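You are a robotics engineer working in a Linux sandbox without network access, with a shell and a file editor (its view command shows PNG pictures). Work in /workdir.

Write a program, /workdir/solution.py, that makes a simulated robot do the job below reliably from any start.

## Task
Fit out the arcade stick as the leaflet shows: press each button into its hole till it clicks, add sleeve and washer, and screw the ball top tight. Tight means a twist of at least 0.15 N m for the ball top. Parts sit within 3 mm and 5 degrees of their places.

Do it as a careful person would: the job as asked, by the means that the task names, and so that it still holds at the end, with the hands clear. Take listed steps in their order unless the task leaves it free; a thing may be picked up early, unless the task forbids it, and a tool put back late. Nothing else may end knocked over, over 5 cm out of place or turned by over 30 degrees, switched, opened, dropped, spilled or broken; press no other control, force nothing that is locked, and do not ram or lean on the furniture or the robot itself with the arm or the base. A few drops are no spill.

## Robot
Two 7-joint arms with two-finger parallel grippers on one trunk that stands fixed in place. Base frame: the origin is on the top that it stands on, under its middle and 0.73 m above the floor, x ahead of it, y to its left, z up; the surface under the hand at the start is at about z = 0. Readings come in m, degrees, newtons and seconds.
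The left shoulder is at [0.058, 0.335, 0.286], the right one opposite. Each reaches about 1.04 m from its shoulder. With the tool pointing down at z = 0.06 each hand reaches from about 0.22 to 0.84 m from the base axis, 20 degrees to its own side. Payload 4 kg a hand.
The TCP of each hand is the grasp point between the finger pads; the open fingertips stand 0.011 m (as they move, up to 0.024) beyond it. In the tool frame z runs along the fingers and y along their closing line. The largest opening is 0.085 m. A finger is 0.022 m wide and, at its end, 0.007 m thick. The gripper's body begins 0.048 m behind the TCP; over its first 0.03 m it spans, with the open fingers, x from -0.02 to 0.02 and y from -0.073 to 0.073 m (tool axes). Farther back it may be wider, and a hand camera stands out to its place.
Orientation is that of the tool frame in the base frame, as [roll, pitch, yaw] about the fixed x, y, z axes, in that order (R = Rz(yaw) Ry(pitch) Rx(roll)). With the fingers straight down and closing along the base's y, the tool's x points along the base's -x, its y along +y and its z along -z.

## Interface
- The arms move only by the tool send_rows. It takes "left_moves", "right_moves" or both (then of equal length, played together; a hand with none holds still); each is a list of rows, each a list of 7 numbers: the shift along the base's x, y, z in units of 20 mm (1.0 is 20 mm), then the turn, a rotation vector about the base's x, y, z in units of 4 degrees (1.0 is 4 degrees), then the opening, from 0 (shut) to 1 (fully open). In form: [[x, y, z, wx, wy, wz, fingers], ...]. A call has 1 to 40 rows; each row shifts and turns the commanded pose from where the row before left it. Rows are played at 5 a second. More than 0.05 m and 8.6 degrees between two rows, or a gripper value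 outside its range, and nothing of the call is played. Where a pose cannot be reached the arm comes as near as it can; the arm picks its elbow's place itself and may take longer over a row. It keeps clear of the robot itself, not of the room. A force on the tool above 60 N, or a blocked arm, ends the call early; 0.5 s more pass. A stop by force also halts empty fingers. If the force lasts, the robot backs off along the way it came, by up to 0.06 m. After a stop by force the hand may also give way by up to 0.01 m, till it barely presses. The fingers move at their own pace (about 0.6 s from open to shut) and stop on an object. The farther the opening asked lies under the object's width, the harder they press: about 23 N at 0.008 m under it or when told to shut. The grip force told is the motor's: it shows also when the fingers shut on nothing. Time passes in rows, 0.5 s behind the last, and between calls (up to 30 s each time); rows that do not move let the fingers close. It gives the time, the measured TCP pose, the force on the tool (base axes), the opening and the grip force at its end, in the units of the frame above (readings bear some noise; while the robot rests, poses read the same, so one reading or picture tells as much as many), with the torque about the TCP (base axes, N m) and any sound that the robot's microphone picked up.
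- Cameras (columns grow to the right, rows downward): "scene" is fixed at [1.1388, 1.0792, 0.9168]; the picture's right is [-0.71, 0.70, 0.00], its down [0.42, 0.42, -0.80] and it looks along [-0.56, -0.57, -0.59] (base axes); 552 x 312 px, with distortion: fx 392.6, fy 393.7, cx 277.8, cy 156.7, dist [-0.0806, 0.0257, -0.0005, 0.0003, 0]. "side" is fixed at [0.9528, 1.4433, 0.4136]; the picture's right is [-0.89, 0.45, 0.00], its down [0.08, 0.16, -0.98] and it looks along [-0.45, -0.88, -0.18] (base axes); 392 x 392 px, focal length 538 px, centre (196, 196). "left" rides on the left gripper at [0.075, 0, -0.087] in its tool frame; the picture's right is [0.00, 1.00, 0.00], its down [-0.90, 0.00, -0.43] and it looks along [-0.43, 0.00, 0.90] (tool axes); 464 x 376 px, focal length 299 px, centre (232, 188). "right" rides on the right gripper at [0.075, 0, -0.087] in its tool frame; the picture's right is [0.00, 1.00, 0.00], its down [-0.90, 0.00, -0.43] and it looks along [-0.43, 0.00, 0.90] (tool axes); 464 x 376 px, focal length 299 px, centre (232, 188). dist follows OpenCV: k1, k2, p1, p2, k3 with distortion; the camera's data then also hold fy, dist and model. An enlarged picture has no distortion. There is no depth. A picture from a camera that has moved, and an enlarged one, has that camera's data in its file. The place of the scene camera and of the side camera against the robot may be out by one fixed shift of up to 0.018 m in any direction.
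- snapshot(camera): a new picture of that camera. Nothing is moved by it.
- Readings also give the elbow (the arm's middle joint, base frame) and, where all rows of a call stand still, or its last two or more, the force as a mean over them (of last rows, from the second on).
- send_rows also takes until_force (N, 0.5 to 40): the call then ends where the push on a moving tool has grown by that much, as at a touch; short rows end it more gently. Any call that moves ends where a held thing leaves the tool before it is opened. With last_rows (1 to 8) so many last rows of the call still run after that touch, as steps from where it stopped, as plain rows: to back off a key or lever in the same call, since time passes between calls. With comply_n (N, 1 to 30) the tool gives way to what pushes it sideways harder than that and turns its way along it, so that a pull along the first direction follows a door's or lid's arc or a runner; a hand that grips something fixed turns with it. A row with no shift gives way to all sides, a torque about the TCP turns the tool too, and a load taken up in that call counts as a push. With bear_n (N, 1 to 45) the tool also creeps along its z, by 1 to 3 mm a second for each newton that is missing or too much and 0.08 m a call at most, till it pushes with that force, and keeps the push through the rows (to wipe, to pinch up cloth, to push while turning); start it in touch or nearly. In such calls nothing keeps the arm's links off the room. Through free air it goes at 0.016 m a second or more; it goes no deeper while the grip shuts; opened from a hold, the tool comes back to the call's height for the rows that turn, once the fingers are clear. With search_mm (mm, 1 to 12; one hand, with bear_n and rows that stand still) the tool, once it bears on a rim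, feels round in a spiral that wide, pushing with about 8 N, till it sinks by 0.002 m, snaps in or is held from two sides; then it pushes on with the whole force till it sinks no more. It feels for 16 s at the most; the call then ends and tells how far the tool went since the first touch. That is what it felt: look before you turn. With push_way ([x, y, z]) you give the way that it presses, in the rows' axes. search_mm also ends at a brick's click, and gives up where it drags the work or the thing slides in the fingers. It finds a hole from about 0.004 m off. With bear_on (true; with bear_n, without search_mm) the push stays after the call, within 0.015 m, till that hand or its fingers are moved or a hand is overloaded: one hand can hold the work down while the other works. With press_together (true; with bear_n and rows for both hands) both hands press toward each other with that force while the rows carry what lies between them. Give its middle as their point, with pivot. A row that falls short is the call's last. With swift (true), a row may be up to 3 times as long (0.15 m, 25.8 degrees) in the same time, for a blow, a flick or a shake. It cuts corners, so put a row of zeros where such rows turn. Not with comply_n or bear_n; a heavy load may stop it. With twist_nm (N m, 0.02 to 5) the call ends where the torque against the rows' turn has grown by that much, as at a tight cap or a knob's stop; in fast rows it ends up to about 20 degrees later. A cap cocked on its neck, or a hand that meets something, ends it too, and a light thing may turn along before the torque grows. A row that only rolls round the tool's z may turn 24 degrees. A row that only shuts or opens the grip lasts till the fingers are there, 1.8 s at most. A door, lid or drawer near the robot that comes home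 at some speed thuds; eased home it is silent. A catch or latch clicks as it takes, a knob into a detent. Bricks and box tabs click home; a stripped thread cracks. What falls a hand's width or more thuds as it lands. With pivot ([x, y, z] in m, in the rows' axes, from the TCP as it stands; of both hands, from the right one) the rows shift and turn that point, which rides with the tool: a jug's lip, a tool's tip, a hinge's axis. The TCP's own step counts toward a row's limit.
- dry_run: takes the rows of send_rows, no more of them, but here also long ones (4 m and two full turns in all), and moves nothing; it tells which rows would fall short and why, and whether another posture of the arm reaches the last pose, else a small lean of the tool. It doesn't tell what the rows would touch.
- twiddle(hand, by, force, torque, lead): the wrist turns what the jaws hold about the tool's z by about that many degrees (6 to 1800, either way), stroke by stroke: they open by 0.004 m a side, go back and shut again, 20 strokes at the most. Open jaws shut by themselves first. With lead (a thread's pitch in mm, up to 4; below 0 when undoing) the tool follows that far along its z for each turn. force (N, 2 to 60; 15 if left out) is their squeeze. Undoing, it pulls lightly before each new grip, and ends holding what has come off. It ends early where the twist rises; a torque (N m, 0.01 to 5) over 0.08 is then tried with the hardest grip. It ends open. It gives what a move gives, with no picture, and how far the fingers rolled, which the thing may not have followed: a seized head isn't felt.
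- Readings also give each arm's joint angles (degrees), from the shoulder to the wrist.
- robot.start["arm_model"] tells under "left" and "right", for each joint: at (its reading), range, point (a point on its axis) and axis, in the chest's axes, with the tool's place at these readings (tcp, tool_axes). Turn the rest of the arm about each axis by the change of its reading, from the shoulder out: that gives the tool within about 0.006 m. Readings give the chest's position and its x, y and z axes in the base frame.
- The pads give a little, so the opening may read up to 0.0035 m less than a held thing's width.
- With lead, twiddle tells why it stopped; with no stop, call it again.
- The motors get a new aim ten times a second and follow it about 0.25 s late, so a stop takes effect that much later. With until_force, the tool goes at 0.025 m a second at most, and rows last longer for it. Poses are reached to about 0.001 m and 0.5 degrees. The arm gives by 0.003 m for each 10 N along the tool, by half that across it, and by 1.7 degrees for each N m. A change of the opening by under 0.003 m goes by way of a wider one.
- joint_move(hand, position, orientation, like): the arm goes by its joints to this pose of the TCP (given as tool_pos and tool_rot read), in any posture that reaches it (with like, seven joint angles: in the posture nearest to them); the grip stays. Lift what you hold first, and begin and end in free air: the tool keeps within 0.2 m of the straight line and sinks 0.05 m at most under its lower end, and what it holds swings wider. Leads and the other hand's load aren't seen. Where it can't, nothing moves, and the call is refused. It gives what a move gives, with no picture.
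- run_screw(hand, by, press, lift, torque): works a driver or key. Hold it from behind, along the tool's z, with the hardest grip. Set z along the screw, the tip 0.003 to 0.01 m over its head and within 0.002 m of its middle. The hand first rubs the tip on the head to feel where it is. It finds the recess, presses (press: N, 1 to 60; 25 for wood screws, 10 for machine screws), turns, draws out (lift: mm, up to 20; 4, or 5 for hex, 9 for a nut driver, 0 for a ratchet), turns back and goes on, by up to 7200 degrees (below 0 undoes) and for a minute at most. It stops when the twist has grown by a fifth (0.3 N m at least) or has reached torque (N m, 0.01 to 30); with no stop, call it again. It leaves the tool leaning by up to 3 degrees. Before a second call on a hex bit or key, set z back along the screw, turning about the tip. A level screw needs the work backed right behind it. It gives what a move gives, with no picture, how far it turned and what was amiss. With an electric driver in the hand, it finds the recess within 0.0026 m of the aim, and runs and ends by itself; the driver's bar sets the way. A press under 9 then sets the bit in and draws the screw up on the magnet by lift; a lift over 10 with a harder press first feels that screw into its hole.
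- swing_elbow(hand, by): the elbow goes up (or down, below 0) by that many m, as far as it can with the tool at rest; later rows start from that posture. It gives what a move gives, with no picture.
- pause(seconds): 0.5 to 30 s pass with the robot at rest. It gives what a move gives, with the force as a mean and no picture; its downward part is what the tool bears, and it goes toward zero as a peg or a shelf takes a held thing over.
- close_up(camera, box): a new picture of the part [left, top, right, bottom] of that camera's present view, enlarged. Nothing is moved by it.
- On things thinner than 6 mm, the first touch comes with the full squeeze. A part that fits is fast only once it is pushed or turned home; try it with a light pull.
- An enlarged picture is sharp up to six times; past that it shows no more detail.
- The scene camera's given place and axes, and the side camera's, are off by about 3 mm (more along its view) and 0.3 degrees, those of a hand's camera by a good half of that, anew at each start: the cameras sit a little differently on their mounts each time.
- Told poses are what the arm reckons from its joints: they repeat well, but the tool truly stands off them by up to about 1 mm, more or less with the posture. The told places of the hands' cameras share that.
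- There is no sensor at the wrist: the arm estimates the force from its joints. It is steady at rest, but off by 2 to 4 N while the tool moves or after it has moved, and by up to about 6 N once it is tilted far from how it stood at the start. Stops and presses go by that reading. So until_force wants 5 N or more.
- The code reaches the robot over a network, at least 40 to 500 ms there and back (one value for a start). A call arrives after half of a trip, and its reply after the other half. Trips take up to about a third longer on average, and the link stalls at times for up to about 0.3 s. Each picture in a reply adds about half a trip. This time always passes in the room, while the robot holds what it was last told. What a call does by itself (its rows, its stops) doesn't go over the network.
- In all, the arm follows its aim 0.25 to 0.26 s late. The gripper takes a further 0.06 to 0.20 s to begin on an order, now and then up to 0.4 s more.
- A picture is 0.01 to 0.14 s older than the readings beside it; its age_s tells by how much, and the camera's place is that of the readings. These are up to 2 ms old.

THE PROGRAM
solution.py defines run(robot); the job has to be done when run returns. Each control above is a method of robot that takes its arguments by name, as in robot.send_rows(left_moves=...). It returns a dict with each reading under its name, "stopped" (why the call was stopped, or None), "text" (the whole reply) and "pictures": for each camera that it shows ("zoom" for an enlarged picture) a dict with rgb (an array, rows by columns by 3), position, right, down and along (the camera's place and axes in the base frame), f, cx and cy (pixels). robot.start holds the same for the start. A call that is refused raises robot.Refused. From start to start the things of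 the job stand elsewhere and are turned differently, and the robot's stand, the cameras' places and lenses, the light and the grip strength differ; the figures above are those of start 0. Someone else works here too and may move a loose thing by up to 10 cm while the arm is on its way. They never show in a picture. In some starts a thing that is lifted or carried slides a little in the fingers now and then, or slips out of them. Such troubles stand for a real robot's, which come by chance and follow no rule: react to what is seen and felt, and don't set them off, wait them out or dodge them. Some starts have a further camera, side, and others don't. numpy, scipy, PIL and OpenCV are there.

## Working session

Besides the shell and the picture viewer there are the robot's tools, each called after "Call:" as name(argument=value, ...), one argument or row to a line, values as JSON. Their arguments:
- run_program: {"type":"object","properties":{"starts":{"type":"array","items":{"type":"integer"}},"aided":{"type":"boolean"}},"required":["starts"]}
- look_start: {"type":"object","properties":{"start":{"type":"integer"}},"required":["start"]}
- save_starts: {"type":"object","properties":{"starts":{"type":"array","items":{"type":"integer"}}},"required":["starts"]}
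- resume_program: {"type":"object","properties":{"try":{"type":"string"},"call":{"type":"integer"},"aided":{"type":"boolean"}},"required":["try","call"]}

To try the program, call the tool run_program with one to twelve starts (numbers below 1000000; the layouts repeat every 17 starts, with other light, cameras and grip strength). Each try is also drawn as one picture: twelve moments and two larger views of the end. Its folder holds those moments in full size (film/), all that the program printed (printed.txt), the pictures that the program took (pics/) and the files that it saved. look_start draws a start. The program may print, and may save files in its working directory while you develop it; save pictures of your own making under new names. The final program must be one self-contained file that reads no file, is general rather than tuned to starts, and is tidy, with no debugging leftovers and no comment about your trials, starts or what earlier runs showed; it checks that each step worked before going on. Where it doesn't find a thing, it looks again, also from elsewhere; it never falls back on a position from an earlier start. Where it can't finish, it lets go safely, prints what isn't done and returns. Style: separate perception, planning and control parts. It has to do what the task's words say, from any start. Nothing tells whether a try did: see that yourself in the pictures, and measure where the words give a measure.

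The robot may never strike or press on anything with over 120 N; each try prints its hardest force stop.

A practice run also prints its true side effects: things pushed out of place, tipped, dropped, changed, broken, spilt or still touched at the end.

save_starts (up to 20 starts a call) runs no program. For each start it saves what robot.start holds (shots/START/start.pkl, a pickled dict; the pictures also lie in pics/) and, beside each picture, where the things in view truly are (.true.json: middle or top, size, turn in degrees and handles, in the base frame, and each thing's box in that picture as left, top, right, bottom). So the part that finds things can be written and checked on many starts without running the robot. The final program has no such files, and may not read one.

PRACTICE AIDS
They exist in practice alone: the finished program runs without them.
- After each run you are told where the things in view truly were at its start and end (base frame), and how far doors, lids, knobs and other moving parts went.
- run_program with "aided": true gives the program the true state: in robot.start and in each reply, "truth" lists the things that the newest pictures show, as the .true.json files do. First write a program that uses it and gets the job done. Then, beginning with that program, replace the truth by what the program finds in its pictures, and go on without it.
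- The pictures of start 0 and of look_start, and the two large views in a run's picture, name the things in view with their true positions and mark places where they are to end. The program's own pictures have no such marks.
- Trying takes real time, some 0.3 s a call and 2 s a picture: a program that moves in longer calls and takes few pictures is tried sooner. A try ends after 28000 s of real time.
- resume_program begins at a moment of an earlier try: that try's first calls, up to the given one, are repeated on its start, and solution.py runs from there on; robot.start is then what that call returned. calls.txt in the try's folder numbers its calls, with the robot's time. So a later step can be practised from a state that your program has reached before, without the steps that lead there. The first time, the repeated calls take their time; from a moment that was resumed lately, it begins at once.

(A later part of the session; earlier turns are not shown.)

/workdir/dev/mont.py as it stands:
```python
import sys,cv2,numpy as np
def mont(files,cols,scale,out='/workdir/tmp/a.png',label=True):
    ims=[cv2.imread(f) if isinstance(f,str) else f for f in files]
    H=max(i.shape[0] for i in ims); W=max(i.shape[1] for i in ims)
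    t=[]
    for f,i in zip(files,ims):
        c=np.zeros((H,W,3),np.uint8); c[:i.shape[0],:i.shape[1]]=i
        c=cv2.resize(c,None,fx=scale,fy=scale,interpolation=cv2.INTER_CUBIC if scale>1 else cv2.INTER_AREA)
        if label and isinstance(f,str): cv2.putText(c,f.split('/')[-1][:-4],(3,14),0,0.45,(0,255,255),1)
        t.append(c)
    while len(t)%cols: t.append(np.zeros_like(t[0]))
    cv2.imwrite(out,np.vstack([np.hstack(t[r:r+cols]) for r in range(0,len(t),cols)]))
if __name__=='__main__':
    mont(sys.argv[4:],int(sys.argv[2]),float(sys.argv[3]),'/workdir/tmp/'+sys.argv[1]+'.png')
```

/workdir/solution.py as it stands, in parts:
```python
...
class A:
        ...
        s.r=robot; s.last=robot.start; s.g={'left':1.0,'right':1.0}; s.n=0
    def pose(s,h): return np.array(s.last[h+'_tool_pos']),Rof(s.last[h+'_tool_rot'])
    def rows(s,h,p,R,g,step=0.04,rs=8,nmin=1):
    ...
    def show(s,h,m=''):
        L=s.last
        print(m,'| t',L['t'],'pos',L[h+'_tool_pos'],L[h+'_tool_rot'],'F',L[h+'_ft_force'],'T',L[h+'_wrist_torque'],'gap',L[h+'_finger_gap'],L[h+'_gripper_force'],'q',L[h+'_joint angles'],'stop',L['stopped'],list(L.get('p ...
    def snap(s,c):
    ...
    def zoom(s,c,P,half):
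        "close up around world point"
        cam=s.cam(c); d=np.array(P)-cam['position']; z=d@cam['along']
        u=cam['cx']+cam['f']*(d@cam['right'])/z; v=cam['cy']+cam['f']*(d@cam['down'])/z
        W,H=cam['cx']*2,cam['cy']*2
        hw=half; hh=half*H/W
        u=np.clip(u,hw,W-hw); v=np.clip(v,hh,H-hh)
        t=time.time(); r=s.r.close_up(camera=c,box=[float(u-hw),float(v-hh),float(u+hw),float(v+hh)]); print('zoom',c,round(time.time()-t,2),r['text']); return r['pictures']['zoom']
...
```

Call:
run_program(
  starts=[7],
  aided=true,
)

```text
start 7: the program ran to its end; ended at 131 s after 91 calls; force stops 0; side effects: none; picture: runs/006_start7/film.png
truly, at the start (base frame, m): arcade stick case middle [0.561, 0.286, 0.05], turned -145.0 degrees; shaft sleeve middle [0.414, 0.031, 0.022], turned 44.0 degrees; dust washer middle [0.422, 0.076, 0.016], turned -135.0 degrees; small start button middle [0.332, 0.095, 0.022], turned 161.0 degrees; red push button middle [0.209, 0.062, 0.022], turned 73.0 degrees; yellow push button middle [0.293, 0.163, 0.022], turned -141.0 degrees; green push button middle [0.325, 0.303, 0.022], turned 16.0 degrees; blue push button middle [0.195, 0.287, 0.016], turned -82.0 degrees; white push button middle [0.142, 0.111, 0.022], turned 114.0 degrees; blue push button middle [0.302, -0.033, 0.022], turned 46.0 degrees; red push button middle [0.223, 0.145, 0.022], turned 98.0 degrees; yellow push button middle [0.366, -0.063, 0.022], turned 38.0 degrees; ball top middle [0.163, 0.211, 0.016], turned 57.0 degrees; orange t-shirt middle [0.155, -0.179, 0.032], its own corners (two of the hem, then the upper outer ends) [[0.102, -0.238, 0.001], [0.147, -0.181, 0.001], [0.259, -0.213, 0.001], [0.062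, -0.163, 0.001]], the middle of its top edge [0.23, -0.135, 0.005], 20% lying open; project mat middle [0.449, 0.216, 0.008], turned -135.0 degrees; arcade stick leaflet middle [0.644, 0.015, 0.133], turned -135.0 degrees
truly, at the end (base frame, m): arcade stick case middle [0.561, 0.286, 0.05], turned -145.0 degrees; shaft sleeve middle [0.414, 0.031, 0.022], turned 44.0 degrees; dust washer middle [0.422, 0.076, 0.016], turned -135.0 degrees; small start button middle [0.629, 0.248, 0.05], turned 163.0 degrees; red push button middle [0.209, 0.061, 0.022], turned 73.0 degrees; yellow push button middle [0.549, 0.244, 0.05], turned -141.0 degrees; green push button middle [0.325, 0.303, 0.022], turned 16.0 degrees; blue push button middle [0.195, 0.287, 0.016], turned -82.0 degrees; white push button middle [0.142, 0.111, 0.022], turned 114.0 degrees; blue push button middle [0.302, -0.033, 0.022], turned 46.0 degrees; red push button middle [0.223, 0.145, 0.022], turned 98.0 degrees; yellow push button middle [0.366, -0.063, 0.022], turned 38.0 degrees; ball top middle [0.163, 0.211, 0.016], turned 57.0 degrees; project mat middle [0.449, 0.216, 0.008], turned -135.0 degrees; arcade stick leaflet middle [0.644, 0.015, 0.133], turned -135.0 degrees; orange t-shirt middle [0.155, -0.179, 0.032], its own corners (two of the hem, then the upper outer ends) [[0.102, -0.238, 0.001], [0.147, -0.181, 0.001], [0.259, -0.213, 0.001], [0.062, -0.163, 0.001]], the middle of its top edge [0.23, -0.135, 0.005], 20% lying open
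, 32, 95, -27, 51, -127] stop None | left joints allow a turn about the tool's z of: [360.0, -70.0]
go [0.5494 0.2434 0.0881] n=5 wall=3.10 | t 116.8 [0.5501, 0.2433, 0.0901] [-179.8, 0.1, 140.3] F [-1.2, -2.8, 17.2] T [0.17, 0.08, -0.23] gap 0.0 28.7 q [29, 42, 32, 94, -27, 52, -127] stop None | left joints allow a turn about the tool's z of: [360.0, -70.0]
go [0.5494 0.2434 0.0881] n=5 wall=2.75 | t 118.6 [0.55, 0.2433, 0.0901] [-179.9, 0.1, 139.8] F [-2.1, -2.2, 23.4] T [0.2, -0.11, -0.17] gap 0.0 28.7 q [30, 42, 32, 94, -27, 52, -127] stop None | left joints allow a turn about the tool's z of: [360.0, -70.0]
go [0.5494 0.2434 0.0881] n=5 wall=2.70 | t 120.3 [0.5499, 0.2433, 0.0901] [179.8, 0.1, 140.3] F [-0.3, -2.4, 26.7] T [0.06, -0.02, -0.14] gap 0.0 28.6 q [30, 42, 32, 94, -27, 52, -128] stop None | left joints allow a turn about the tool's z of: [360.0, -70.0]
go [0.5494 0.2434 0.0881] n=5 wall=2.97 | t 122.1 [0.55, 0.2434, 0.09] [-179.9, 0.2, 139.8] F [-2.3, -1.0, 31.2] T [-0.07, -0.19, 0.02] gap 0.0 28.6 q [30, 42, 32, 94, -27, 52, -127] stop None | left joints allow a turn about the tool's z of: [360.0, -70.0]
go [0.5494 0.2434 0.088 ] n=5 wall=3.43 | t 123.9 [0.55, 0.2434, 0.09] [-180.0, 0.3, 139.8] F [-1.4, -1.3, 34.3] T [0.04, -0.07, 0.07] gap 0.0 29.2 q [30, 42, 32, 94, -27, 51, -127] stop None | left joints allow a turn about the tool's z of: [360.0, -70.0]
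go [0.5494 0.2434 0.088 ] n=5 wall=2.60 | t 125.6 [0.5501, 0.2434, 0.09] [180.0, 0.0, 140.2] F [-0.4, -1.2, 37.1] T [0.02, 0.12, -0.11] gap 0.0 28.8 q [30, 42, 32, 94, -27, 52, -127] stop None | left joints allow a turn about the tool's z of: [360.0, -70.0]
go [0.5494 0.2434 0.088 ] n=5 wall=2.74 | t 127.3 [0.5501, 0.2435, 0.09] [180.0, 0.0, 140.2] F [-1.6, -0.7, 41.3] T [-0.11, 0.31, -0.09] gap 0.0 28.5 q [30, 42, 32, 94, -27, 52, -127] stop None | left joints allow a turn about the tool's z of: [360.0, -70.0]
go [0.5494 0.2434 0.1387] n=3 wall=2.09 | t 128.7 [0.542, 0.2451, 0.1162] [-179.8, -1.5, 139.8] F [1.9, 0.6, -0.2] T [-0.07, 0.43, -0.22] gap 0.0 31.4 q [31, 40, 34, 93, -24, 56, -129] stop None | left joints allow a turn about the tool's z of: [360.0, -70.0]
[([0.549, 0.244, 0.05], -141.0, 0), ([0.366, -0.063, 0.022], 38.0, 0)]
go [0.45 0.2  0.15] n=3 wall=1.35 | t 130.7 [0.4501, 0.1999, 0.1495] [179.8, 0.2, 140.0] F [0.4, 1.0, -0.3] T [-0.02, 0.21, -0.11] gap 0.0596 0.0 q [45, 27, 37, 108, -21, 51, -138] stop None | left joints allow a turn about the tool's z of: [360.0, -80.0]
```

```bash
cd /workdir; d=$(ls -d runs/* | tail -1); echo $d; cut -c1-420 $d/printed.txt | grep -v '^snap\|^zoom' | sed 's/wall=[0-9.]*//; s/q \[[^]]*\]//; s/T \[[^]]*\]//'; ls $d/pics/*.png | xargs -n1 basename | tr '\n' ' '
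```

```text
runs/006_start7
go [ 0.25 -0.25  0.3 ] n=4  | t 1.6 [0.2502, -0.2497, 0.3] [180.0, 0.4, -179.9] F [0.0, -1.3, 0.3]  gap 0.0853 0.1  stop None | right joints allow a turn about the tool's z of: [70.0, -360.0]
go [0.4  0.2  0.15] n=9  | t 4.3 [0.3998, 0.199, 0.1492] [179.8, -0.3, 140.1] F [0.0, 0.6, 0.0]  gap 0.0 31.1  stop None | left joints allow a turn about the tool's z of: [360.0, -90.0]
go [0.4  0.2  0.04] n=5  | t 6.0 [0.3998, 0.2009, 0.0407] [-180.0, 0.3, 140.1] F [-1.9, 0.3, 1.1]  gap 0.0 31.6  stop None | left joints allow a turn about the tool's z of: [360.0, -80.0]
go [0.4  0.2  0.02] n=21  | t 9.2 [0.4009, 0.2, 0.0302] [-180.0, 0.3, 140.1] F [0.9, 0.6, 1.9]  gap 0.0 29.0  stop stopped in row 12 (left hand): the force on the tool changed by as much as was asked; the commanded pose now lies on the row's line, as far along as the tool got | left joints allow a turn about the tool's z of: [360.0, -80.0] / stopped in r
 | t 10.5 [0.4008, 0.1999, 0.0302] [-180.0, 0.3, 140.1] F [0.6, 0.7, 1.4]  gap 0.0 28.8  stop None | 
go [0.4  0.2  0.12] n=3  | t 11.8 [0.399, 0.2007, 0.1201] [-179.9, -0.2, 140.1] F [0.5, 0.0, -0.2]  gap 0.0516 0.1  stop None | left joints allow a turn about the tool's z of: [360.0, -80.0]
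go [0.325  0.1008 0.0789] n=5  | t 13.6 [0.3256, 0.1007, 0.0787] [-179.9, 15.1, 139.9] F [-0.2, 0.3, 0.2]  gap 0.0596 0.0  stop None | left joints allow a turn about the tool's z of: [360.0, -70.0]
go [0.332 0.095 0.102] n=3  | t 15.5 [0.3321, 0.0953, 0.1021] [-179.9, 0.0, 139.9] F [-0.4, 0.5, -1.5]  gap 0.0436 0.0  stop None | left joints allow a turn about the tool's z of: [360.0, -40.0]
go [0.332 0.095 0.052] n=7  | t 17.9 [0.3326, 0.0948, 0.0516] [-179.9, 0.0, 139.9] F [-0.1, -0.4, 1.5]  gap 0.0436 0.1  stop None | left joints allow a turn about the tool's z of: [360.0, -40.0]
go [0.3326 0.0948 0.0516] n=4  | t 19.9 [0.3326, 0.0946, 0.0517] [179.8, -0.2, 139.9] F [-0.9, 0.4, 0.8]  gap 0.0268 38.7  stop None | left joints allow a turn about the tool's z of: [360.0, -40.0]
go [0.332 0.095 0.14 ] n=4  | t 21.4 [0.3314, 0.0955, 0.1397] [179.9, 0.1, 140.0] F [0.5, -0.3, -0.4]  gap 0.0268 38.5  stop None | left joints allow a turn about the tool's z of: [360.0, -30.0]
[([0.331, 0.095, 0.11], 161.0, 0)]
go [0.6292 0.248  0.1387] n=10  | t 25.2 [0.6299, 0.2477, 0.1382] [179.9, 0.1, 140.0] F [-1.0, -0.6, -0.3]  gap 0.0268 38.6  stop None | left joints allow a turn about the tool's z of: [360.0, -60.0]
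go [0.6292 0.248  0.1087] n=4  | t 26.8 [0.6291, 0.2471, 0.1099] [-179.9, -0.2, 140.0] F [-1.3, 0.2, 0.5]  gap 0.0268 38.9  stop None | left joints allow a turn about the tool's z of: [360.0, -60.0]
go [0.6292 0.248  0.1027] n=8  | t 29.9 [0.629, 0.2482, 0.1023] [-179.9, -0.2, 140.0] F [0.1, 0.1, 1.4]  gap 0.0268 39.0  stop None | left joints allow a turn about the tool's z of: [360.0, -60.0]
go [0.6292 0.248  0.0987] n=4  | t 31.4 [0.6293, 0.2486, 0.0993] [-179.9, 0.2, 140.1] F [-1.9, 1.8, 1.7]  gap 0.0268 38.7  stop None | left joints allow a turn about the tool's z of: [360.0, -60.0]
go [0.6292 0.248  0.0947] n=5  | t 33.2 [0.6289, 0.2482, 0.0947] [179.9, 0.1, 140.1] F [-1.0, 2.3, 0.5]  gap 0.0268 38.4  stop None | left joints allow a turn about the tool's z of: [360.0, -60.0]
go [0.6292 0.248  0.0907] n=5  | t 35.0 [0.6291, 0.2483, 0.0904] [180.0, 0.0, 140.1] F [-1.3, 2.9, 0.8]  gap 0.0268 39.4  stop None | left joints allow a turn about the tool's z of: [360.0, -60.0]
go [0.6292 0.248  0.0877] n=3  | t 36.3 [0.6293, 0.2481, 0.0878] [179.9, -0.1, 139.6] F [-1.5, 1.4, 1.2]  gap 0.0268 38.7  stop None | left joints allow a turn about the tool's z of: [360.0, -60.0]
go [0.6293 0.2481 0.0878] n=4  | t 38.3 [0.6301, 0.2473, 0.0877] [-179.7, 0.1, 139.6] F [-0.2, -0.9, -0.8]  gap 0.0335 0.1  stop None | left joints allow a turn about the tool's z of: [360.0, -60.0]
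go [0.6292 0.248  0.1187] n=2  | t 39.7 [0.629, 0.2474, 0.1189] [179.9, -0.2, 140.1] F [0.0, 0.0, -0.2]  gap 0.0335 0.1  stop None | left joints allow a turn about the tool's z of: [360.0, -60.0]
go [0.629  0.2474 0.1189] n=4  | t 41.5 [0.629, 0.2475, 0.1186] [179.9, -0.2, 140.1] F [-0.1, -0.3, -0.5]  gap 0.0 30.7  stop None | left joints allow a turn about the tool's z of: [360.0, -60.0]
[([0.629, 0.248, 0.051], 163.0, 0)]
go [0.6292 0.248  0.1037] n=1  | t 43.1 [0.6296, 0.2479, 0.1038] [179.9, -0.2, 140.2] F [-0.3, -0.3, -0.6]  gap 0.0 31.2  stop None | left joints allow a turn about the tool's z of: [360.0, -60.0]
go [0.6292 0.248  0.0837] n=21  | t 47.2 [0.629, 0.2485, 0.0902] [-179.9, 0.0, 140.1] F [0.1, -0.4, 1.8]  gap 0.0 31.8  stop stopped in row 16 (left hand): the force on the tool changed by as much as was asked; the commanded pose now lies on the row's line, as far along as the tool got | left joints allow a turn about the tool's z of: [360.0, -60.0] / hea
go [0.6292 0.248  0.0882] n=5  | t 49.0 [0.6294, 0.2484, 0.0902] [180.0, 0.0, 140.2] F [-2.0, 1.2, 3.5]  gap 0.0 28.9  stop None | left joints allow a turn about the tool's z of: [360.0, -60.0]
go [0.6292 0.248  0.0882] n=5  | t 50.7 [0.6295, 0.2483, 0.0901] [179.9, -0.1, 139.7] F [-2.7, 2.1, 7.2]  gap 0.0 28.8  stop None | left joints allow a turn about the tool's z of: [360.0, -60.0]
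go [0.6292 0.248  0.0881] n=5  | t 52.5 [0.6295, 0.2483, 0.0901] [179.8, 0.1, 139.7] F [-2.7, 1.8, 11.3]  gap 0.0 29.4  stop None | left joints allow a turn about the tool's z of: [360.0, -60.0]
go [0.6292 0.248  0.0881] n=5  | t 54.2 [0.6298, 0.2486, 0.0902] [-180.0, 0.4, 140.3] F [-4.4, 3.2, 14.5]  gap 0.0 28.6  stop None | left joints allow a turn about the tool's z of: [360.0, -60.0]
go [0.6292 0.248  0.0882] n=5  | t 55.9 [0.63, 0.2484, 0.0902] [179.9, -0.1, 140.0] F [-2.7, 2.7, 17.1]  gap 0.0 29.1  stop None | left joints allow a turn about the tool's z of: [360.0, -60.0]
go [0.6292 0.248  0.0882] n=5  | t 57.7 [0.63, 0.2482, 0.0901] [179.8, 0.0, 140.0] F [-2.6, 3.1, 19.3]  gap 0.0 28.7  stop None | left joints allow a turn about the tool's z of: [360.0, -60.0]
go [0.6292 0.248  0.0881] n=5  | t 59.4 [0.6299, 0.2482, 0.0901] [-180.0, 0.2, 140.0] F [-3.8, 3.8, 22.2]  gap 0.0 28.8  stop None | left joints allow a turn about the tool's z of: [360.0, -60.0]
go [0.6292 0.248  0.0881] n=5  | t 61.2 [0.6298, 0.248, 0.09] [179.9, 0.4, 140.0] F [-3.5, 3.7, 24.5]  gap 0.0 29.0  stop None | left joints allow a turn about the tool's z of: [360.0, -60.0]
go [0.6292 0.248  0.088 ] n=5  | t 62.9 [0.6298, 0.2478, 0.09] [179.7, 0.2, 140.1] F [-2.6, 4.5, 26.6]  gap 0.0 28.9  stop None | left joints allow a turn about the tool's z of: [360.0, -60.0]
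go [0.6292 0.248  0.088 ] n=5  | t 64.6 [0.6299, 0.2477, 0.0899] [-179.9, -0.1, 139.8] F [-1.3, 2.7, 29.1]  gap 0.0 28.6  stop None | left joints allow a turn about the tool's z of: [360.0, -60.0]
go [0.6292 0.248  0.0879] n=5  | t 66.4 [0.6301, 0.2476, 0.0899] [-179.9, 0.0, 139.8] F [-2.1, 2.4, 32.0]  gap 0.0 29.0  stop None | left joints allow a turn about the tool's z of: [360.0, -60.0]
go [0.6292 0.248  0.0879] n=5  | t 68.2 [0.6299, 0.2472, 0.0901] [179.8, 0.2, 140.3] F [-3.0, 3.8, 35.9]  gap 0.0 29.3  stop None | left joints allow a turn about the tool's z of: [360.0, -60.0]
go [0.6292 0.248  0.1387] n=3  | t 69.5 [0.6225, 0.2466, 0.1146] [-179.2, -1.0, 139.8] F [0.1, 0.6, 0.0]  gap 0.0 31.4  stop None | left joints allow a turn about the tool's z of: [360.0, -60.0]
[([0.629, 0.248, 0.05], 163.0, 0)]
go [0.45 0.2  0.15] n=5  | t 72.0 [0.4493, 0.201, 0.1498] [179.9, 0.0, 140.3] F [0.5, -0.6, 0.4]  gap 0.0596 0.0  stop None | left joints allow a turn about the tool's z of: [360.0, -80.0]
go [0.286  0.1688 0.0789] n=6  | t 73.9 [0.305, 0.1724, 0.0865] [180.0, 13.1, 139.8] F [1.1, 0.0, 0.2]  gap 0.0596 0.1  stop None | left hand out of reach, approached as far as the arm can: row 5 (row 5: joint 4 at its end (1 is at the shoulder); short by 0.021 m and 2.0 degrees) / left joints allow a turn about the tool's z of: [360.0, -50.0]
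go [0.293 0.163 0.102] n=3  | t 75.9 [0.2937, 0.1635, 0.1027] [-179.9, 0.1, 140.3] F [-0.6, 0.3, 0.9]  gap 0.0492 0.1  stop None | left joints allow a turn about the tool's z of: [360.0, -50.0]
go [0.293  0.163  0.0515] n=7  | t 78.3 [0.2926, 0.1627, 0.0514] [-179.9, 0.0, 139.9] F [1.2, 0.0, 0.7]  gap 0.0492 0.0  stop None | left joints allow a turn about the tool's z of: [360.0, -60.0]
go [0.2926 0.1627 0.0514] n=4  | t 80.3 [0.2927, 0.163, 0.0522] [-180.0, 0.1, 139.9] F [1.7, -0.1, 2.8]  gap 0.0332 38.7  stop None | left joints allow a turn about the tool's z of: [360.0, -60.0]
go [0.293 0.163 0.14 ] n=4  | t 81.8 [0.2932, 0.1624, 0.1394] [-179.9, 0.1, 139.9] F [0.4, -0.6, -0.3]  gap 0.0332 38.7  stop None | left joints allow a turn about the tool's z of: [360.0, -50.0]
[([0.293, 0.162, 0.11], -141.0, 1), ([0.366, -0.063, 0.022], 38.0, 0)]
go [0.5494 0.2434 0.1387] n=8  | t 85.2 [0.5499, 0.2438, 0.138] [-180.0, 0.1, 139.9] F [-0.3, -0.1, -0.2]  gap 0.0332 39.5  stop None | left joints allow a turn about the tool's z of: [360.0, -70.0]
go [0.5494 0.2434 0.1082] n=4  | t 86.8 [0.5488, 0.243, 0.109] [-180.0, 0.1, 139.9] F [1.3, 0.0, 1.6]  gap 0.0332 39.3  stop None | left joints allow a turn about the tool's z of: [360.0, -70.0]
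go [0.5494 0.2434 0.1022] n=7  | t 89.6 [0.5489, 0.2441, 0.1024] [-180.0, 0.1, 139.9] F [-0.3, 0.6, 1.7]  gap 0.0332 39.1  stop None | left joints allow a turn about the tool's z of: [360.0, -70.0]
go [0.5494 0.2434 0.0982] n=5  | t 91.3 [0.5496, 0.2436, 0.0985] [179.8, -0.7, 140.4] F [0.7, 1.9, 2.0]  gap 0.0332 38.3  stop None | left joints allow a turn about the tool's z of: [360.0, -70.0]
go [0.5494 0.2434 0.0942] n=5  | t 93.0 [0.5496, 0.2444, 0.0928] [-179.8, 0.1, 140.1] F [-1.1, 2.6, 2.3]  gap 0.0332 39.4  stop None | left joints allow a turn about the tool's z of: [360.0, -70.0]
go [0.5494 0.2434 0.0902] n=3  | t 94.4 [0.5491, 0.244, 0.0919] [179.9, 0.0, 139.9] F [-0.3, 3.3, 3.0]  gap 0.0332 39.1  stop None | left joints allow a turn about the tool's z of: [360.0, -70.0]
go [0.5494 0.2434 0.0872] n=5  | t 96.1 [0.5494, 0.244, 0.0865] [-179.9, -0.1, 139.9] F [-1.1, 4.5, 3.0]  gap 0.0332 38.7  stop None | left joints allow a turn about the tool's z of: [360.0, -70.0]
go [0.5494 0.244  0.0865] n=4  | t 98.7 [0.5493, 0.244, 0.0863] [-180.0, -0.1, 139.9] F [1.0, -0.7, 0.5]  gap 0.0388 0.1  stop None | left joints allow a turn about the tool's z of: [360.0, -70.0]
go [0.5494 0.2434 0.1187] n=2  | t 100.2 [0.55, 0.2417, 0.1185] [-179.9, 0.3, 139.9] F [0.1, -0.7, -0.5]  gap 0.0388 0.1  stop None | left joints allow a turn about the tool's z of: [360.0, -70.0]
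go [0.55   0.2417 0.1185] n=4  | t 102.2 [0.5501, 0.2416, 0.1185] [-179.9, 0.3, 139.9] F [0.4, -0.4, -1.0]  gap 0.0 31.3  stop None | left joints allow a turn about the tool's z of: [360.0, -70.0]
[([0.549, 0.244, 0.051], -141.0, 0), ([0.366, -0.063, 0.022], 38.0, 0)]
go [0.5494 0.2434 0.1037] n=1  | t 103.8 [0.5498, 0.2436, 0.1043] [-179.9, 0.3, 139.9] F [0.2, -1.2, 0.2]  gap 0.0 31.7  stop None | left joints allow a turn about the tool's z of: [360.0, -70.0]
go [0.5494 0.2434 0.0837] n=21  | t 108.0 [0.55, 0.243, 0.0902] [180.0, -0.2, 140.0] F [-0.5, -1.6, 1.2]  gap 0.0 31.3  stop stopped in row 17 (left hand): the force on the tool changed by as much as was asked; the commanded pose now lies on the row's line, as far along as the tool got | left joints allow a turn about the tool's z of: [360.0, -70.0] / hear
go [0.5494 0.2434 0.0882] n=5  | t 109.9 [0.55, 0.2431, 0.0902] [179.9, 0.0, 140.0] F [1.0, -1.3, 3.6]  gap 0.0 29.1  stop None | left joints allow a turn about the tool's z of: [360.0, -70.0]
go [0.5494 0.2434 0.0882] n=5  | t 111.6 [0.55, 0.2431, 0.0902] [179.9, 0.0, 140.0] F [0.0, -0.9, 7.2]  gap 0.0 28.7  stop None | left joints allow a turn about the tool's z of: [360.0, -70.0]
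go [0.5494 0.2434 0.0882] n=5  | t 113.3 [0.5499, 0.2432, 0.0902] [179.9, 0.2, 139.9] F [0.7, -2.7, 10.0]  gap 0.0 28.9  stop None | left joints allow a turn about the tool's z of: [360.0, -70.0]
go [0.5494 0.2434 0.0882] n=5  | t 115.1 [0.5499, 0.2432, 0.0901] [179.8, 0.3, 139.9] F [0.5, -2.7, 13.1]  gap 0.0 28.7  stop None | left joints allow a turn about the tool's z of: [360.0, -70.0]
go [0.5494 0.2434 0.0881] n=5  | t 116.8 [0.5501, 0.2433, 0.0901] [-179.8, 0.1, 140.3] F [-1.2, -2.8, 17.2]  gap 0.0 28.7  stop None | left joints allow a turn about the tool's z of: [360.0, -70.0]
go [0.5494 0.2434 0.0881] n=5  | t 118.6 [0.55, 0.2433, 0.0901] [-179.9, 0.1, 139.8] F [-2.1, -2.2, 23.4]  gap 0.0 28.7  stop None | left joints allow a turn about the tool's z of: [360.0, -70.0]
go [0.5494 0.2434 0.0881] n=5  | t 120.3 [0.5499, 0.2433, 0.0901] [179.8, 0.1, 140.3] F [-0.3, -2.4, 26.7]  gap 0.0 28.6  stop None | left joints allow a turn about the tool's z of: [360.0, -70.0]
go [0.5494 0.2434 0.0881] n=5  | t 122.1 [0.55, 0.2434, 0.09] [-179.9, 0.2, 139.8] F [-2.3, -1.0, 31.2]  gap 0.0 28.6  stop None | left joints allow a turn about the tool's z of: [360.0, -70.0]
go [0.5494 0.2434 0.088 ] n=5  | t 123.9 [0.55, 0.2434, 0.09] [-180.0, 0.3, 139.8] F [-1.4, -1.3, 34.3]  gap 0.0 29.2  stop None | left joints allow a turn about the tool's z of: [360.0, -70.0]
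go [0.5494 0.2434 0.088 ] n=5  | t 125.6 [0.5501, 0.2434, 0.09] [180.0, 0.0, 140.2] F [-0.4, -1.2, 37.1]  gap 0.0 28.8  stop None | left joints allow a turn about the tool's z of: [360.0, -70.0]
go [0.5494 0.2434 0.088 ] n=5  | t 127.3 [0.5501, 0.2435, 0.09] [180.0, 0.0, 140.2] F [-1.6, -0.7, 41.3]  gap 0.0 28.5  stop None | left joints allow a turn about the tool's z of: [360.0, -70.0]
go [0.5494 0.2434 0.1387] n=3  | t 128.7 [0.542, 0.2451, 0.1162] [-179.8, -1.5, 139.8] F [1.9, 0.6, -0.2]  gap 0.0 31.4  stop None | left joints allow a turn about the tool's z of: [360.0, -70.0]
[([0.549, 0.244, 0.05], -141.0, 0), ([0.366, -0.063, 0.022], 38.0, 0)]
go [0.45 0.2  0.15] n=3  | t 130.7 [0.4501, 0.1999, 0.1495] [179.8, 0.2, 140.0] F [0.4, 1.0, -0.3]  gap 0.0596 0.0  stop None | left joints allow a turn about the tool's z of: [360.0, -80.0]
000_left.png 000_right.png 000_scene.png 000_side.png 010_zoom.png 012_zoom.png 017_left.png 018_zoom.png 019_side.png 023_left.png 024_zoom.png 033_zoom.png 036_left.png 037_side.png 058_side.png 059_zoom.png 063_zoom.png 065_zoom.png 070_left.png 071_zoom.png 072_side.png 076_left.png 077_zoom.png 086_zoom.png 089_left.png 090_side.png 109_side.png 110_zoom.png 
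```

```bash
cd /workdir; grep -o 'hea.*' runs/006_start7/printed.txt | cut -c1-300; p=runs/006_start7/pics; python3 dev/mont.py a 4 0.85 $p/010_zoom.png $p/012_zoom.png $p/017_left.png $p/018_zoom.png $p/023_left.png $p/024_zoom.png $p/033_zoom.png $p/036_left.png $p/063_zoom.png $p/065_zoom.png $p/071_zoom.png $p/086_zoom.png; ls -la --time-style=full-iso runs/006_start7/ | head; 
```

```text
heard: snap / stopped in row 16 (left hand): the force on the tool changed by as much as was asked; the commanded pose now lies on the row's line, as far along as the tool got
heard: snap / stopped in row 17 (left hand): the force on the tool changed by as much as was asked; the commanded pose now lies on the row's line, as far along as the tool got
total 1384
drwxr-xr-x 4 agent agent    4096 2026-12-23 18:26:04.172841690 +0000 .
drwxr-xr-x 7 agent agent    4096 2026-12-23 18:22:18.752833451 +0000 ..
-rw-r--r-- 1 agent agent    1800 1970-01-01 00:00:00.000000000 +0000 calls.txt
drwxr-xr-x 2 agent agent    4096 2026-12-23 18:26:04.164841690 +0000 film
-rw-r--r-- 1 agent agent 1360171 1970-01-01 00:00:00.000000000 +0000 film.png
drwxr-xr-x 2 agent agent    4096 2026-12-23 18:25:51.138823406 +0000 pics
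-rw-r--r-- 1 agent agent   19140 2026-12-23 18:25:52.495958775 +0000 printed.txt
-rw-r--r-- 1 agent agent    7959 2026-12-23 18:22:18.766144504 +0000 solution.py
```

View /workdir/tmp/a.png

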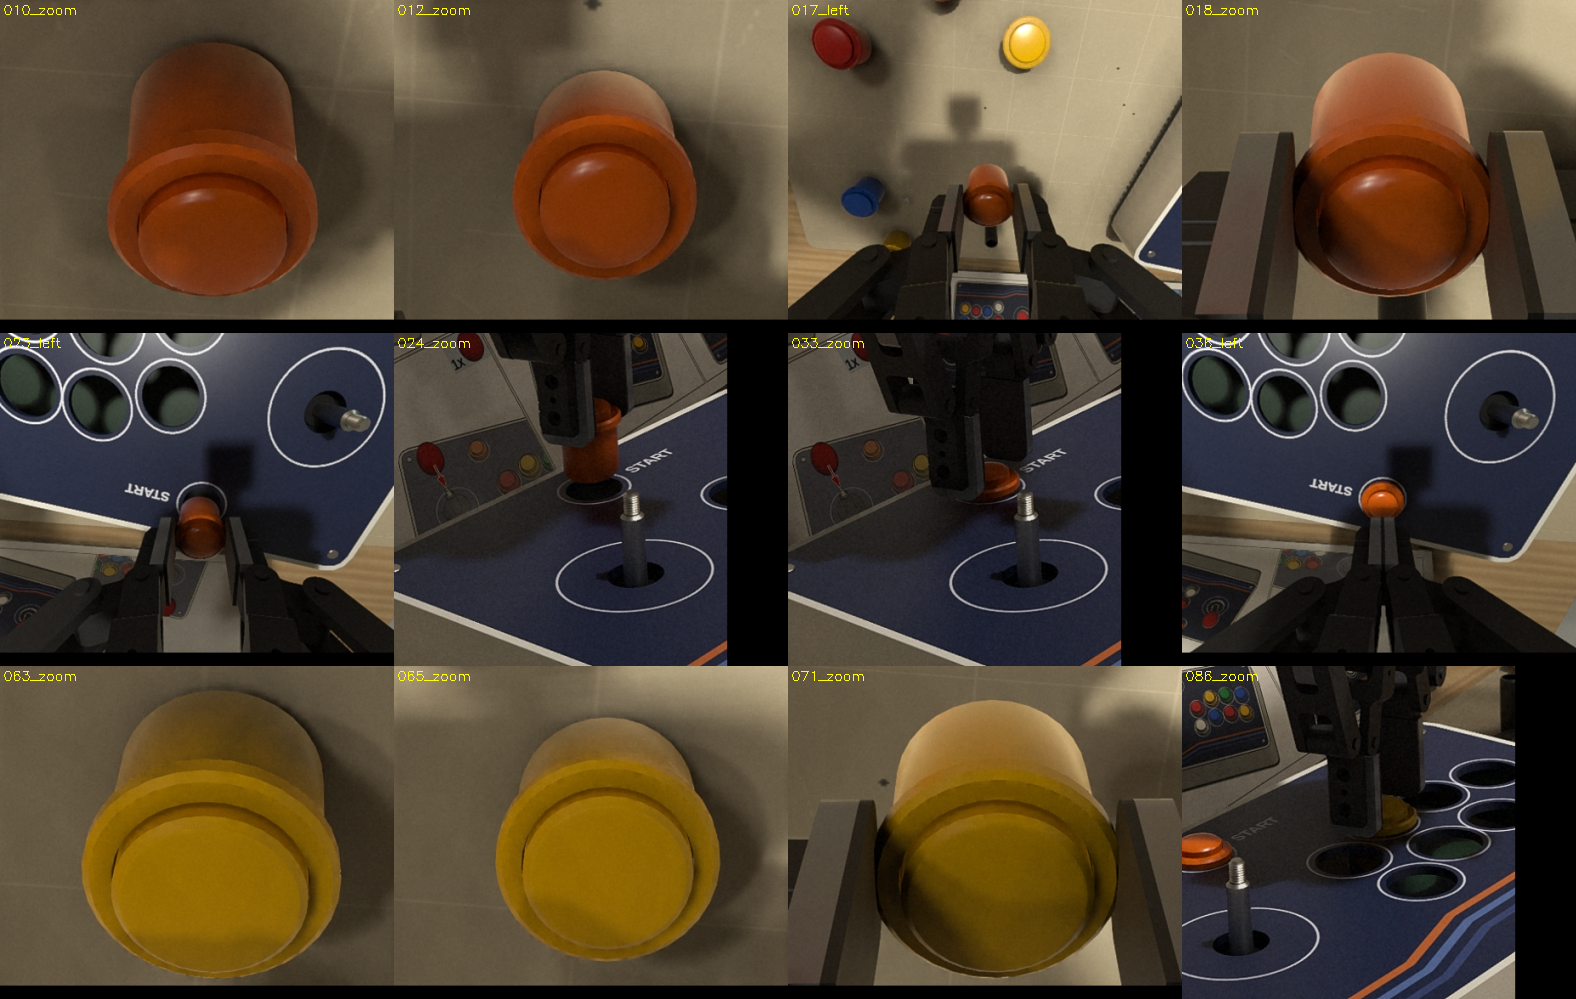

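```bash
cd /workdir; cat > dev/base1.py <<'EOF'
import numpy as np, cv2, time
from scipy import ndimage as ndi
from scipy.optimize import least_squares
from scipy.spatial.transform import Rotation as Rot
np.set_printoptions(precision=4,suppress=True,linewidth=200)
def Rof(rpy): return Rot.from_euler('xyz',rpy,degrees=True).as_matrix()
def down(yaw,pitch=0.0):
    return Rot.from_euler('z',yaw,degrees=True).as_matrix()@Rot.from_euler('y',-pitch,degrees=True).as_matrix()@np.diag([-1.,1,-1])
def tip(gap): return 0.0242+(np.sqrt(57.15**2-(gap*500-4.9)**2)-56.94)/1000
def lookat(P,yaw,pitch,dist):
    R=down(yaw,pitch); return np.array(P)-R@np.array([-0.4316,0,0.902])*dist-R@[0.075,0,-0.087],R
def thing(L,name,k=0): return [t for t in L['truth'] if t['name']==name][k]
def extra(L):
    std=('t:','left_','right_','chest','left joints','right joints')
    return ' / '.join(l for l in L['text'].split('\n') if not l.startswith(std)).replace('the force on the tool changed by as much as was asked; the commanded pose now lies on the row\'s line, as far along as the tool got','TOUCH')
class Hand:
    def __init__(s,robot,h):
        s.r=robot; s.h=h; s.L=robot.start; s.g=1.0; s.p,s.R=s.pose()
    def pose(s): return np.array(s.L[s.h+'_tool_pos']),Rof(s.L[s.h+'_tool_rot'])
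    def show(s,m=''):
        L=s.L;h=s.h; p,R=s.pose()
        print(m,'t',L['t'],p,'e',((p-s.p)*1000).round(1),'F',L[h+'_ft_force'],'Tz',L[h+'_wrist_torque'][2],'gap',L[h+'_finger_gap'],L[h+'_gripper_force'],'|',extra(L))
    def go(s,p=None,R=None,g=None,step=0.04,rs=8,extra=0,quiet=False,**kw):
        p=s.p if p is None else np.array(p,float); R=s.R if R is None else R
        if g is not None: s.g=g
        d=p-s.p; w=np.degrees(Rot.from_matrix(R@s.R.T).as_rotvec())
        n=int(max(1,np.ceil(np.linalg.norm(d)/step),np.ceil(np.linalg.norm(w)/rs)))
        rows=[list(d/n/0.02)+list(w/n/4)+[s.g]]*n+[[0]*6+[s.g]]*extra
        s.L=s.r.send_rows(**{s.h+'_moves':[[float(x) for x in r] for r in rows]},**kw)
        q,Q=s.pose()
        if 'out of reach' in s.L['text']: s.p,s.R=q,Q
        elif s.L['stopped'] and d@d>0: s.p=s.p+d*((q-s.p)@d)/(d@d); s.R=R
        elif 'bear_n' in kw: s.p,s.R=q,R
        else: s.p,s.R=p,R
        if not quiet or extra_(s.L): s.show('go')
        return s.L
    def call(s,name,**kw):
        s.L=getattr(s.r,name)(**kw); s.show(name); return s.L
    def zoom(s,P,half):
        p,R=s.pose(); d=(np.array(P)-p)@R-[0.075,0,-0.087]; z=d@[-0.4316,0,0.902]
        u=232+299.4*d[1]/z; v=188+299.4*(d@[-0.902,0,-0.4316])/z; hh=half*376/464
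        u=np.clip(u,half,464-half); v=np.clip(v,hh,376-hh)
        s.Z=s.r.close_up(camera=s.h,box=[float(u-half),float(v-hh),float(u+half),float(v+hh)]); return s.Z['pictures']['zoom']
    def snap(s):
        s.Z=s.r.snapshot(camera=s.h); return s.Z['pictures'][s.h]
extra_=extra
def zoomf(robot,name,P,half):
    cam=robot.start['pictures'][name]; d=np.array(P)-cam['position']; z=d@cam['along']
    u=cam['cx']+cam['f']*(d@cam['right'])/z; v=cam['cy']+cam['f']*(d@cam['down'])/z
    H,W=cam['rgb'].shape[:2]; hh=half*H/W
    u=np.clip(u,half,W-half); v=np.clip(v,hh,H-hh)
    return robot.close_up(camera=name,box=[u-half,v-hh,u+half,v+hh])
def tr(L,*names): return [(x['name'][:9],x['centre'],x['yaw'],x['tilt']) for x in L['truth'] if x['name'] in names]
RINGS=np.array([[-82,0,29.6],[-34,70,15.05],[-2,14,17.75],[34,28,17.75],[70,28,17.75],[106,22,17.75],[-2,-25,17.75],[34,-11,17.75],[70,-11,17.75],[106,-17,17.75]])/1000
def proj(c,P,cal):
    M=np.array([c['right'],c['down'],c['along']]); X=(np.asarray(P)-c['position'])@M.T
    X=Rot.from_rotvec(cal[3:6]).apply(X.reshape(-1,3)-cal[:3]).reshape(X.shape)
    return np.stack([c['cx']+c['f']*X[...,0]/X[...,2],c['cy']+c['f']*X[...,1]/X[...,2]],-1)
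def world(pose,xy): return pose[:3]+Rot.from_euler('xyz',pose[3:]).apply(np.c_[xy,np.zeros(len(xy))])
def back(c,cal,pose,uv):
    M=np.array([c['right'],c['down'],c['along']])
    d=np.c_[(uv[:,0]-c['cx'])/c['f'],(uv[:,1]-c['cy'])/c['f'],np.ones(len(uv))]
    d=Rot.from_rotvec(cal[3:6]).inv().apply(d)@M; o=c['position']+cal[:3]@M
    R=Rot.from_euler('xyz',pose[3:]).as_matrix(); d=d@R; o=(o-pose[:3])@R
    return (o-d*(o[2]/d[:,2:]))[:,:2]
def ringfit(cams,pose):
    cal=np.zeros(6); th=np.linspace(0,2*np.pi,48,endpoint=False); rings=RINGS
    for w in [0.005,0.003,0.0012]:
        obs=[]; s=np.linspace(-w,w,41)
        for c in cams:
            g=ndi.gaussian_filter(c['rgb'].astype(np.float32).min(2),0.7); U=[];K=[]
            for k,(x,y,r) in enumerate(rings):
                xy=np.stack([x+(r+s)*np.cos(th)[:,None],y+(r+s)*np.sin(th)[:,None]],-1)
                uv=proj(c,world(pose,xy.reshape(-1,2)),cal).reshape(48,41,2)
                v=ndi.map_coordinates(g,[uv[...,1]-0.5,uv[...,0]-0.5],order=3,cval=0); i=v.argmax(1)
                for a in range(48):
                    o=np.delete(rings,k,0)
                    if (np.abs(np.hypot(*(o[:,:2]-xy[a,20]).T)-o[:,2])).min()<0.003: continue
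                    if 0<i[a]<40 and v[a,i[a]]>1.2*max(v[a,0],v[a,-1]) and v[a,i[a]]>40 and v[a].min()>0: U.append(uv[a,i[a]]);K.append(k)
            obs.append((np.array(U),np.array(K)))
        def res(x):
            return np.concatenate([(np.hypot(*(back(c,x[6:],x[:6],U)-rings[K,:2]).T)-rings[K,2])*1000 for c,(U,K) in zip(cams,obs)]+[x[6:]*[500,500,500,300,300,300]])
        r=least_squares(res,np.r_[pose,cal],loss='soft_l1',f_scale=0.2,x_scale=0.001); pose,cal=r.x[:6],r.x[6:]
    print('case',len(r.fun),np.median(np.abs(r.fun)).round(3),pose[:3],np.degrees(pose[3:]),cal[:3]*1000,np.degrees(cal[3:]))
    return pose,cal
EOF
cat > dev/e4.py <<'EOF'
def run(robot):
    a=Hand(robot,'left'); b=Hand(robot,'right'); S=robot.start
    b.go([0.25,-0.28,0.3],down(0),quiet=True)
    t=thing(S,'arcade stick case'); c=np.array(t['centre']); c[2]=0.058
    cams=[]
    for yaw,pitch,dist in [(-20,-20,0.28),(-110,5,0.24)]:
        a.go(*lookat(c,yaw,pitch,dist),quiet=True,extra=1); cams.append(a.snap())
    pose,cal=ringfit(cams,np.r_[c,0,0,np.radians(t['yaw'])])
    H=world(pose,RINGS[:1,:2])[0]; H[2]=0.058
    R=down(-70)
    a.go([0.35,0.1,0.2],R,quiet=True)
    for t in S['truth']:
        if t.get('tilt',0)>10:
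            for yaw,pitch in [(-70,0),(-120,15)]:
                a.go(*lookat(t['centre'],yaw,pitch,0.2),quiet=True,extra=1); a.zoom(t['centre'],45)
    # sleeve
    B=np.array(thing(S,'shaft sleeve')['centre']); w=0.0126
    a.go(B+[0,0,0.08],R,g=(w+0.02)/0.085,extra=1,quiet=True); a.zoom(B,45)
    a.go([B[0],B[1],B[2]+0.006+tip(w)],R,step=0.01,extra=1,quiet=True)
    a.go(g=0,extra=3)
    a.go([B[0],B[1],0.17],quiet=True)
    a.go(H+[0,0,0.037+0.022+tip(w)+0.004],extra=1); a.zoom(H+[0,0,0.04],50); print(tr(a.Z,'shaft sleeve'))
    a.go(H+[0,0,0.022+tip(w)-0.012],step=0.002,until_force=7)
    print(tr(zoomf(robot,'side',H,32),'shaft sleeve'))
    a.go(g=0.3,extra=3,quiet=True)
    a.go(H+[0,0,0.1],step=0.02,quiet=True); a.zoom(H+[0,0,0.02],50); print(tr(a.Z,'shaft sleeve'))
    # washer
    B=np.array(thing(S,'dust washer')['centre']); w=0.036
    a.go(B+[0,0,0.15],R,g=(w+0.014)/0.085,quiet=True)
    a.go(B+[0,0,0.06],extra=1,quiet=True); a.zoom(B,60)
    a.go([B[0],B[1],B[2]-0.003+tip(w)],R,step=0.01,extra=1,quiet=True)
    a.go(g=0,extra=3)
    a.go([B[0],B[1],0.15],quiet=True)
    a.go(H+[0,0,0.037-0.003+tip(w)+0.004],extra=1); a.zoom(H+[0,0,0.035],60); print(tr(a.Z,'dust washer'))
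    a.go(H+[0,0,tip(w)+0.001],step=0.002,until_force=7)
    print(tr(zoomf(robot,'side',H,32),'dust washer'))
    a.go(g=0.55,extra=3,quiet=True)
    a.go(H+[0,0,0.1],step=0.02,quiet=True); a.zoom(H+[0,0,0.02],50); print(tr(a.Z,'shaft sleeve','dust washer'))
    # ball
    B=np.array(thing(S,'ball top')['centre']); w=0.034
    a.go(B+[0,0,0.15],R,g=(w+0.016)/0.085,quiet=True)
    a.go(B+[0,0,0.07],extra=1,quiet=True); a.zoom(B,55)
    a.go([B[0],B[1],B[2]-0.010+tip(w)],R,step=0.01,extra=1,quiet=True)
    a.go(g=0,extra=3)
    a.go([B[0],B[1],0.17],quiet=True)
    z=0.037+0.0165-0.010+tip(w)
    a.go(H+[0,0,z+0.03],quiet=True)
    a.go(H+[0,0,z+0.004],extra=1,step=0.01); a.zoom(H+[0,0,0.045],60); print(tr(zoomf(robot,'side',H+[0,0,0.03],32),'ball top'))
    a.go(H+[0,0,z-0.012],step=0.001,until_force=6)
    print(tr(zoomf(robot,'side',H+[0,0,0.03],32),'ball top'))
    for i in range(3):
        a.call('twiddle',hand='left',by=1800,lead=1.0,torque=0.25,force=15)
        print(tr(zoomf(robot,'side',H+[0,0,0.03],32),'ball top'), a.L['left_tool_rot'], a.L['left_joint angles'])
        if 'twist' in a.L['text'] or 'torque' in extra(a.L): break
    a.p,a.R=a.pose(); a.g=0.6
    a.go(a.p+[0,0,0.08],step=0.02)
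EOF
cat dev/base1.py dev/e4.py > solution.py
```

```text
(no output)
```

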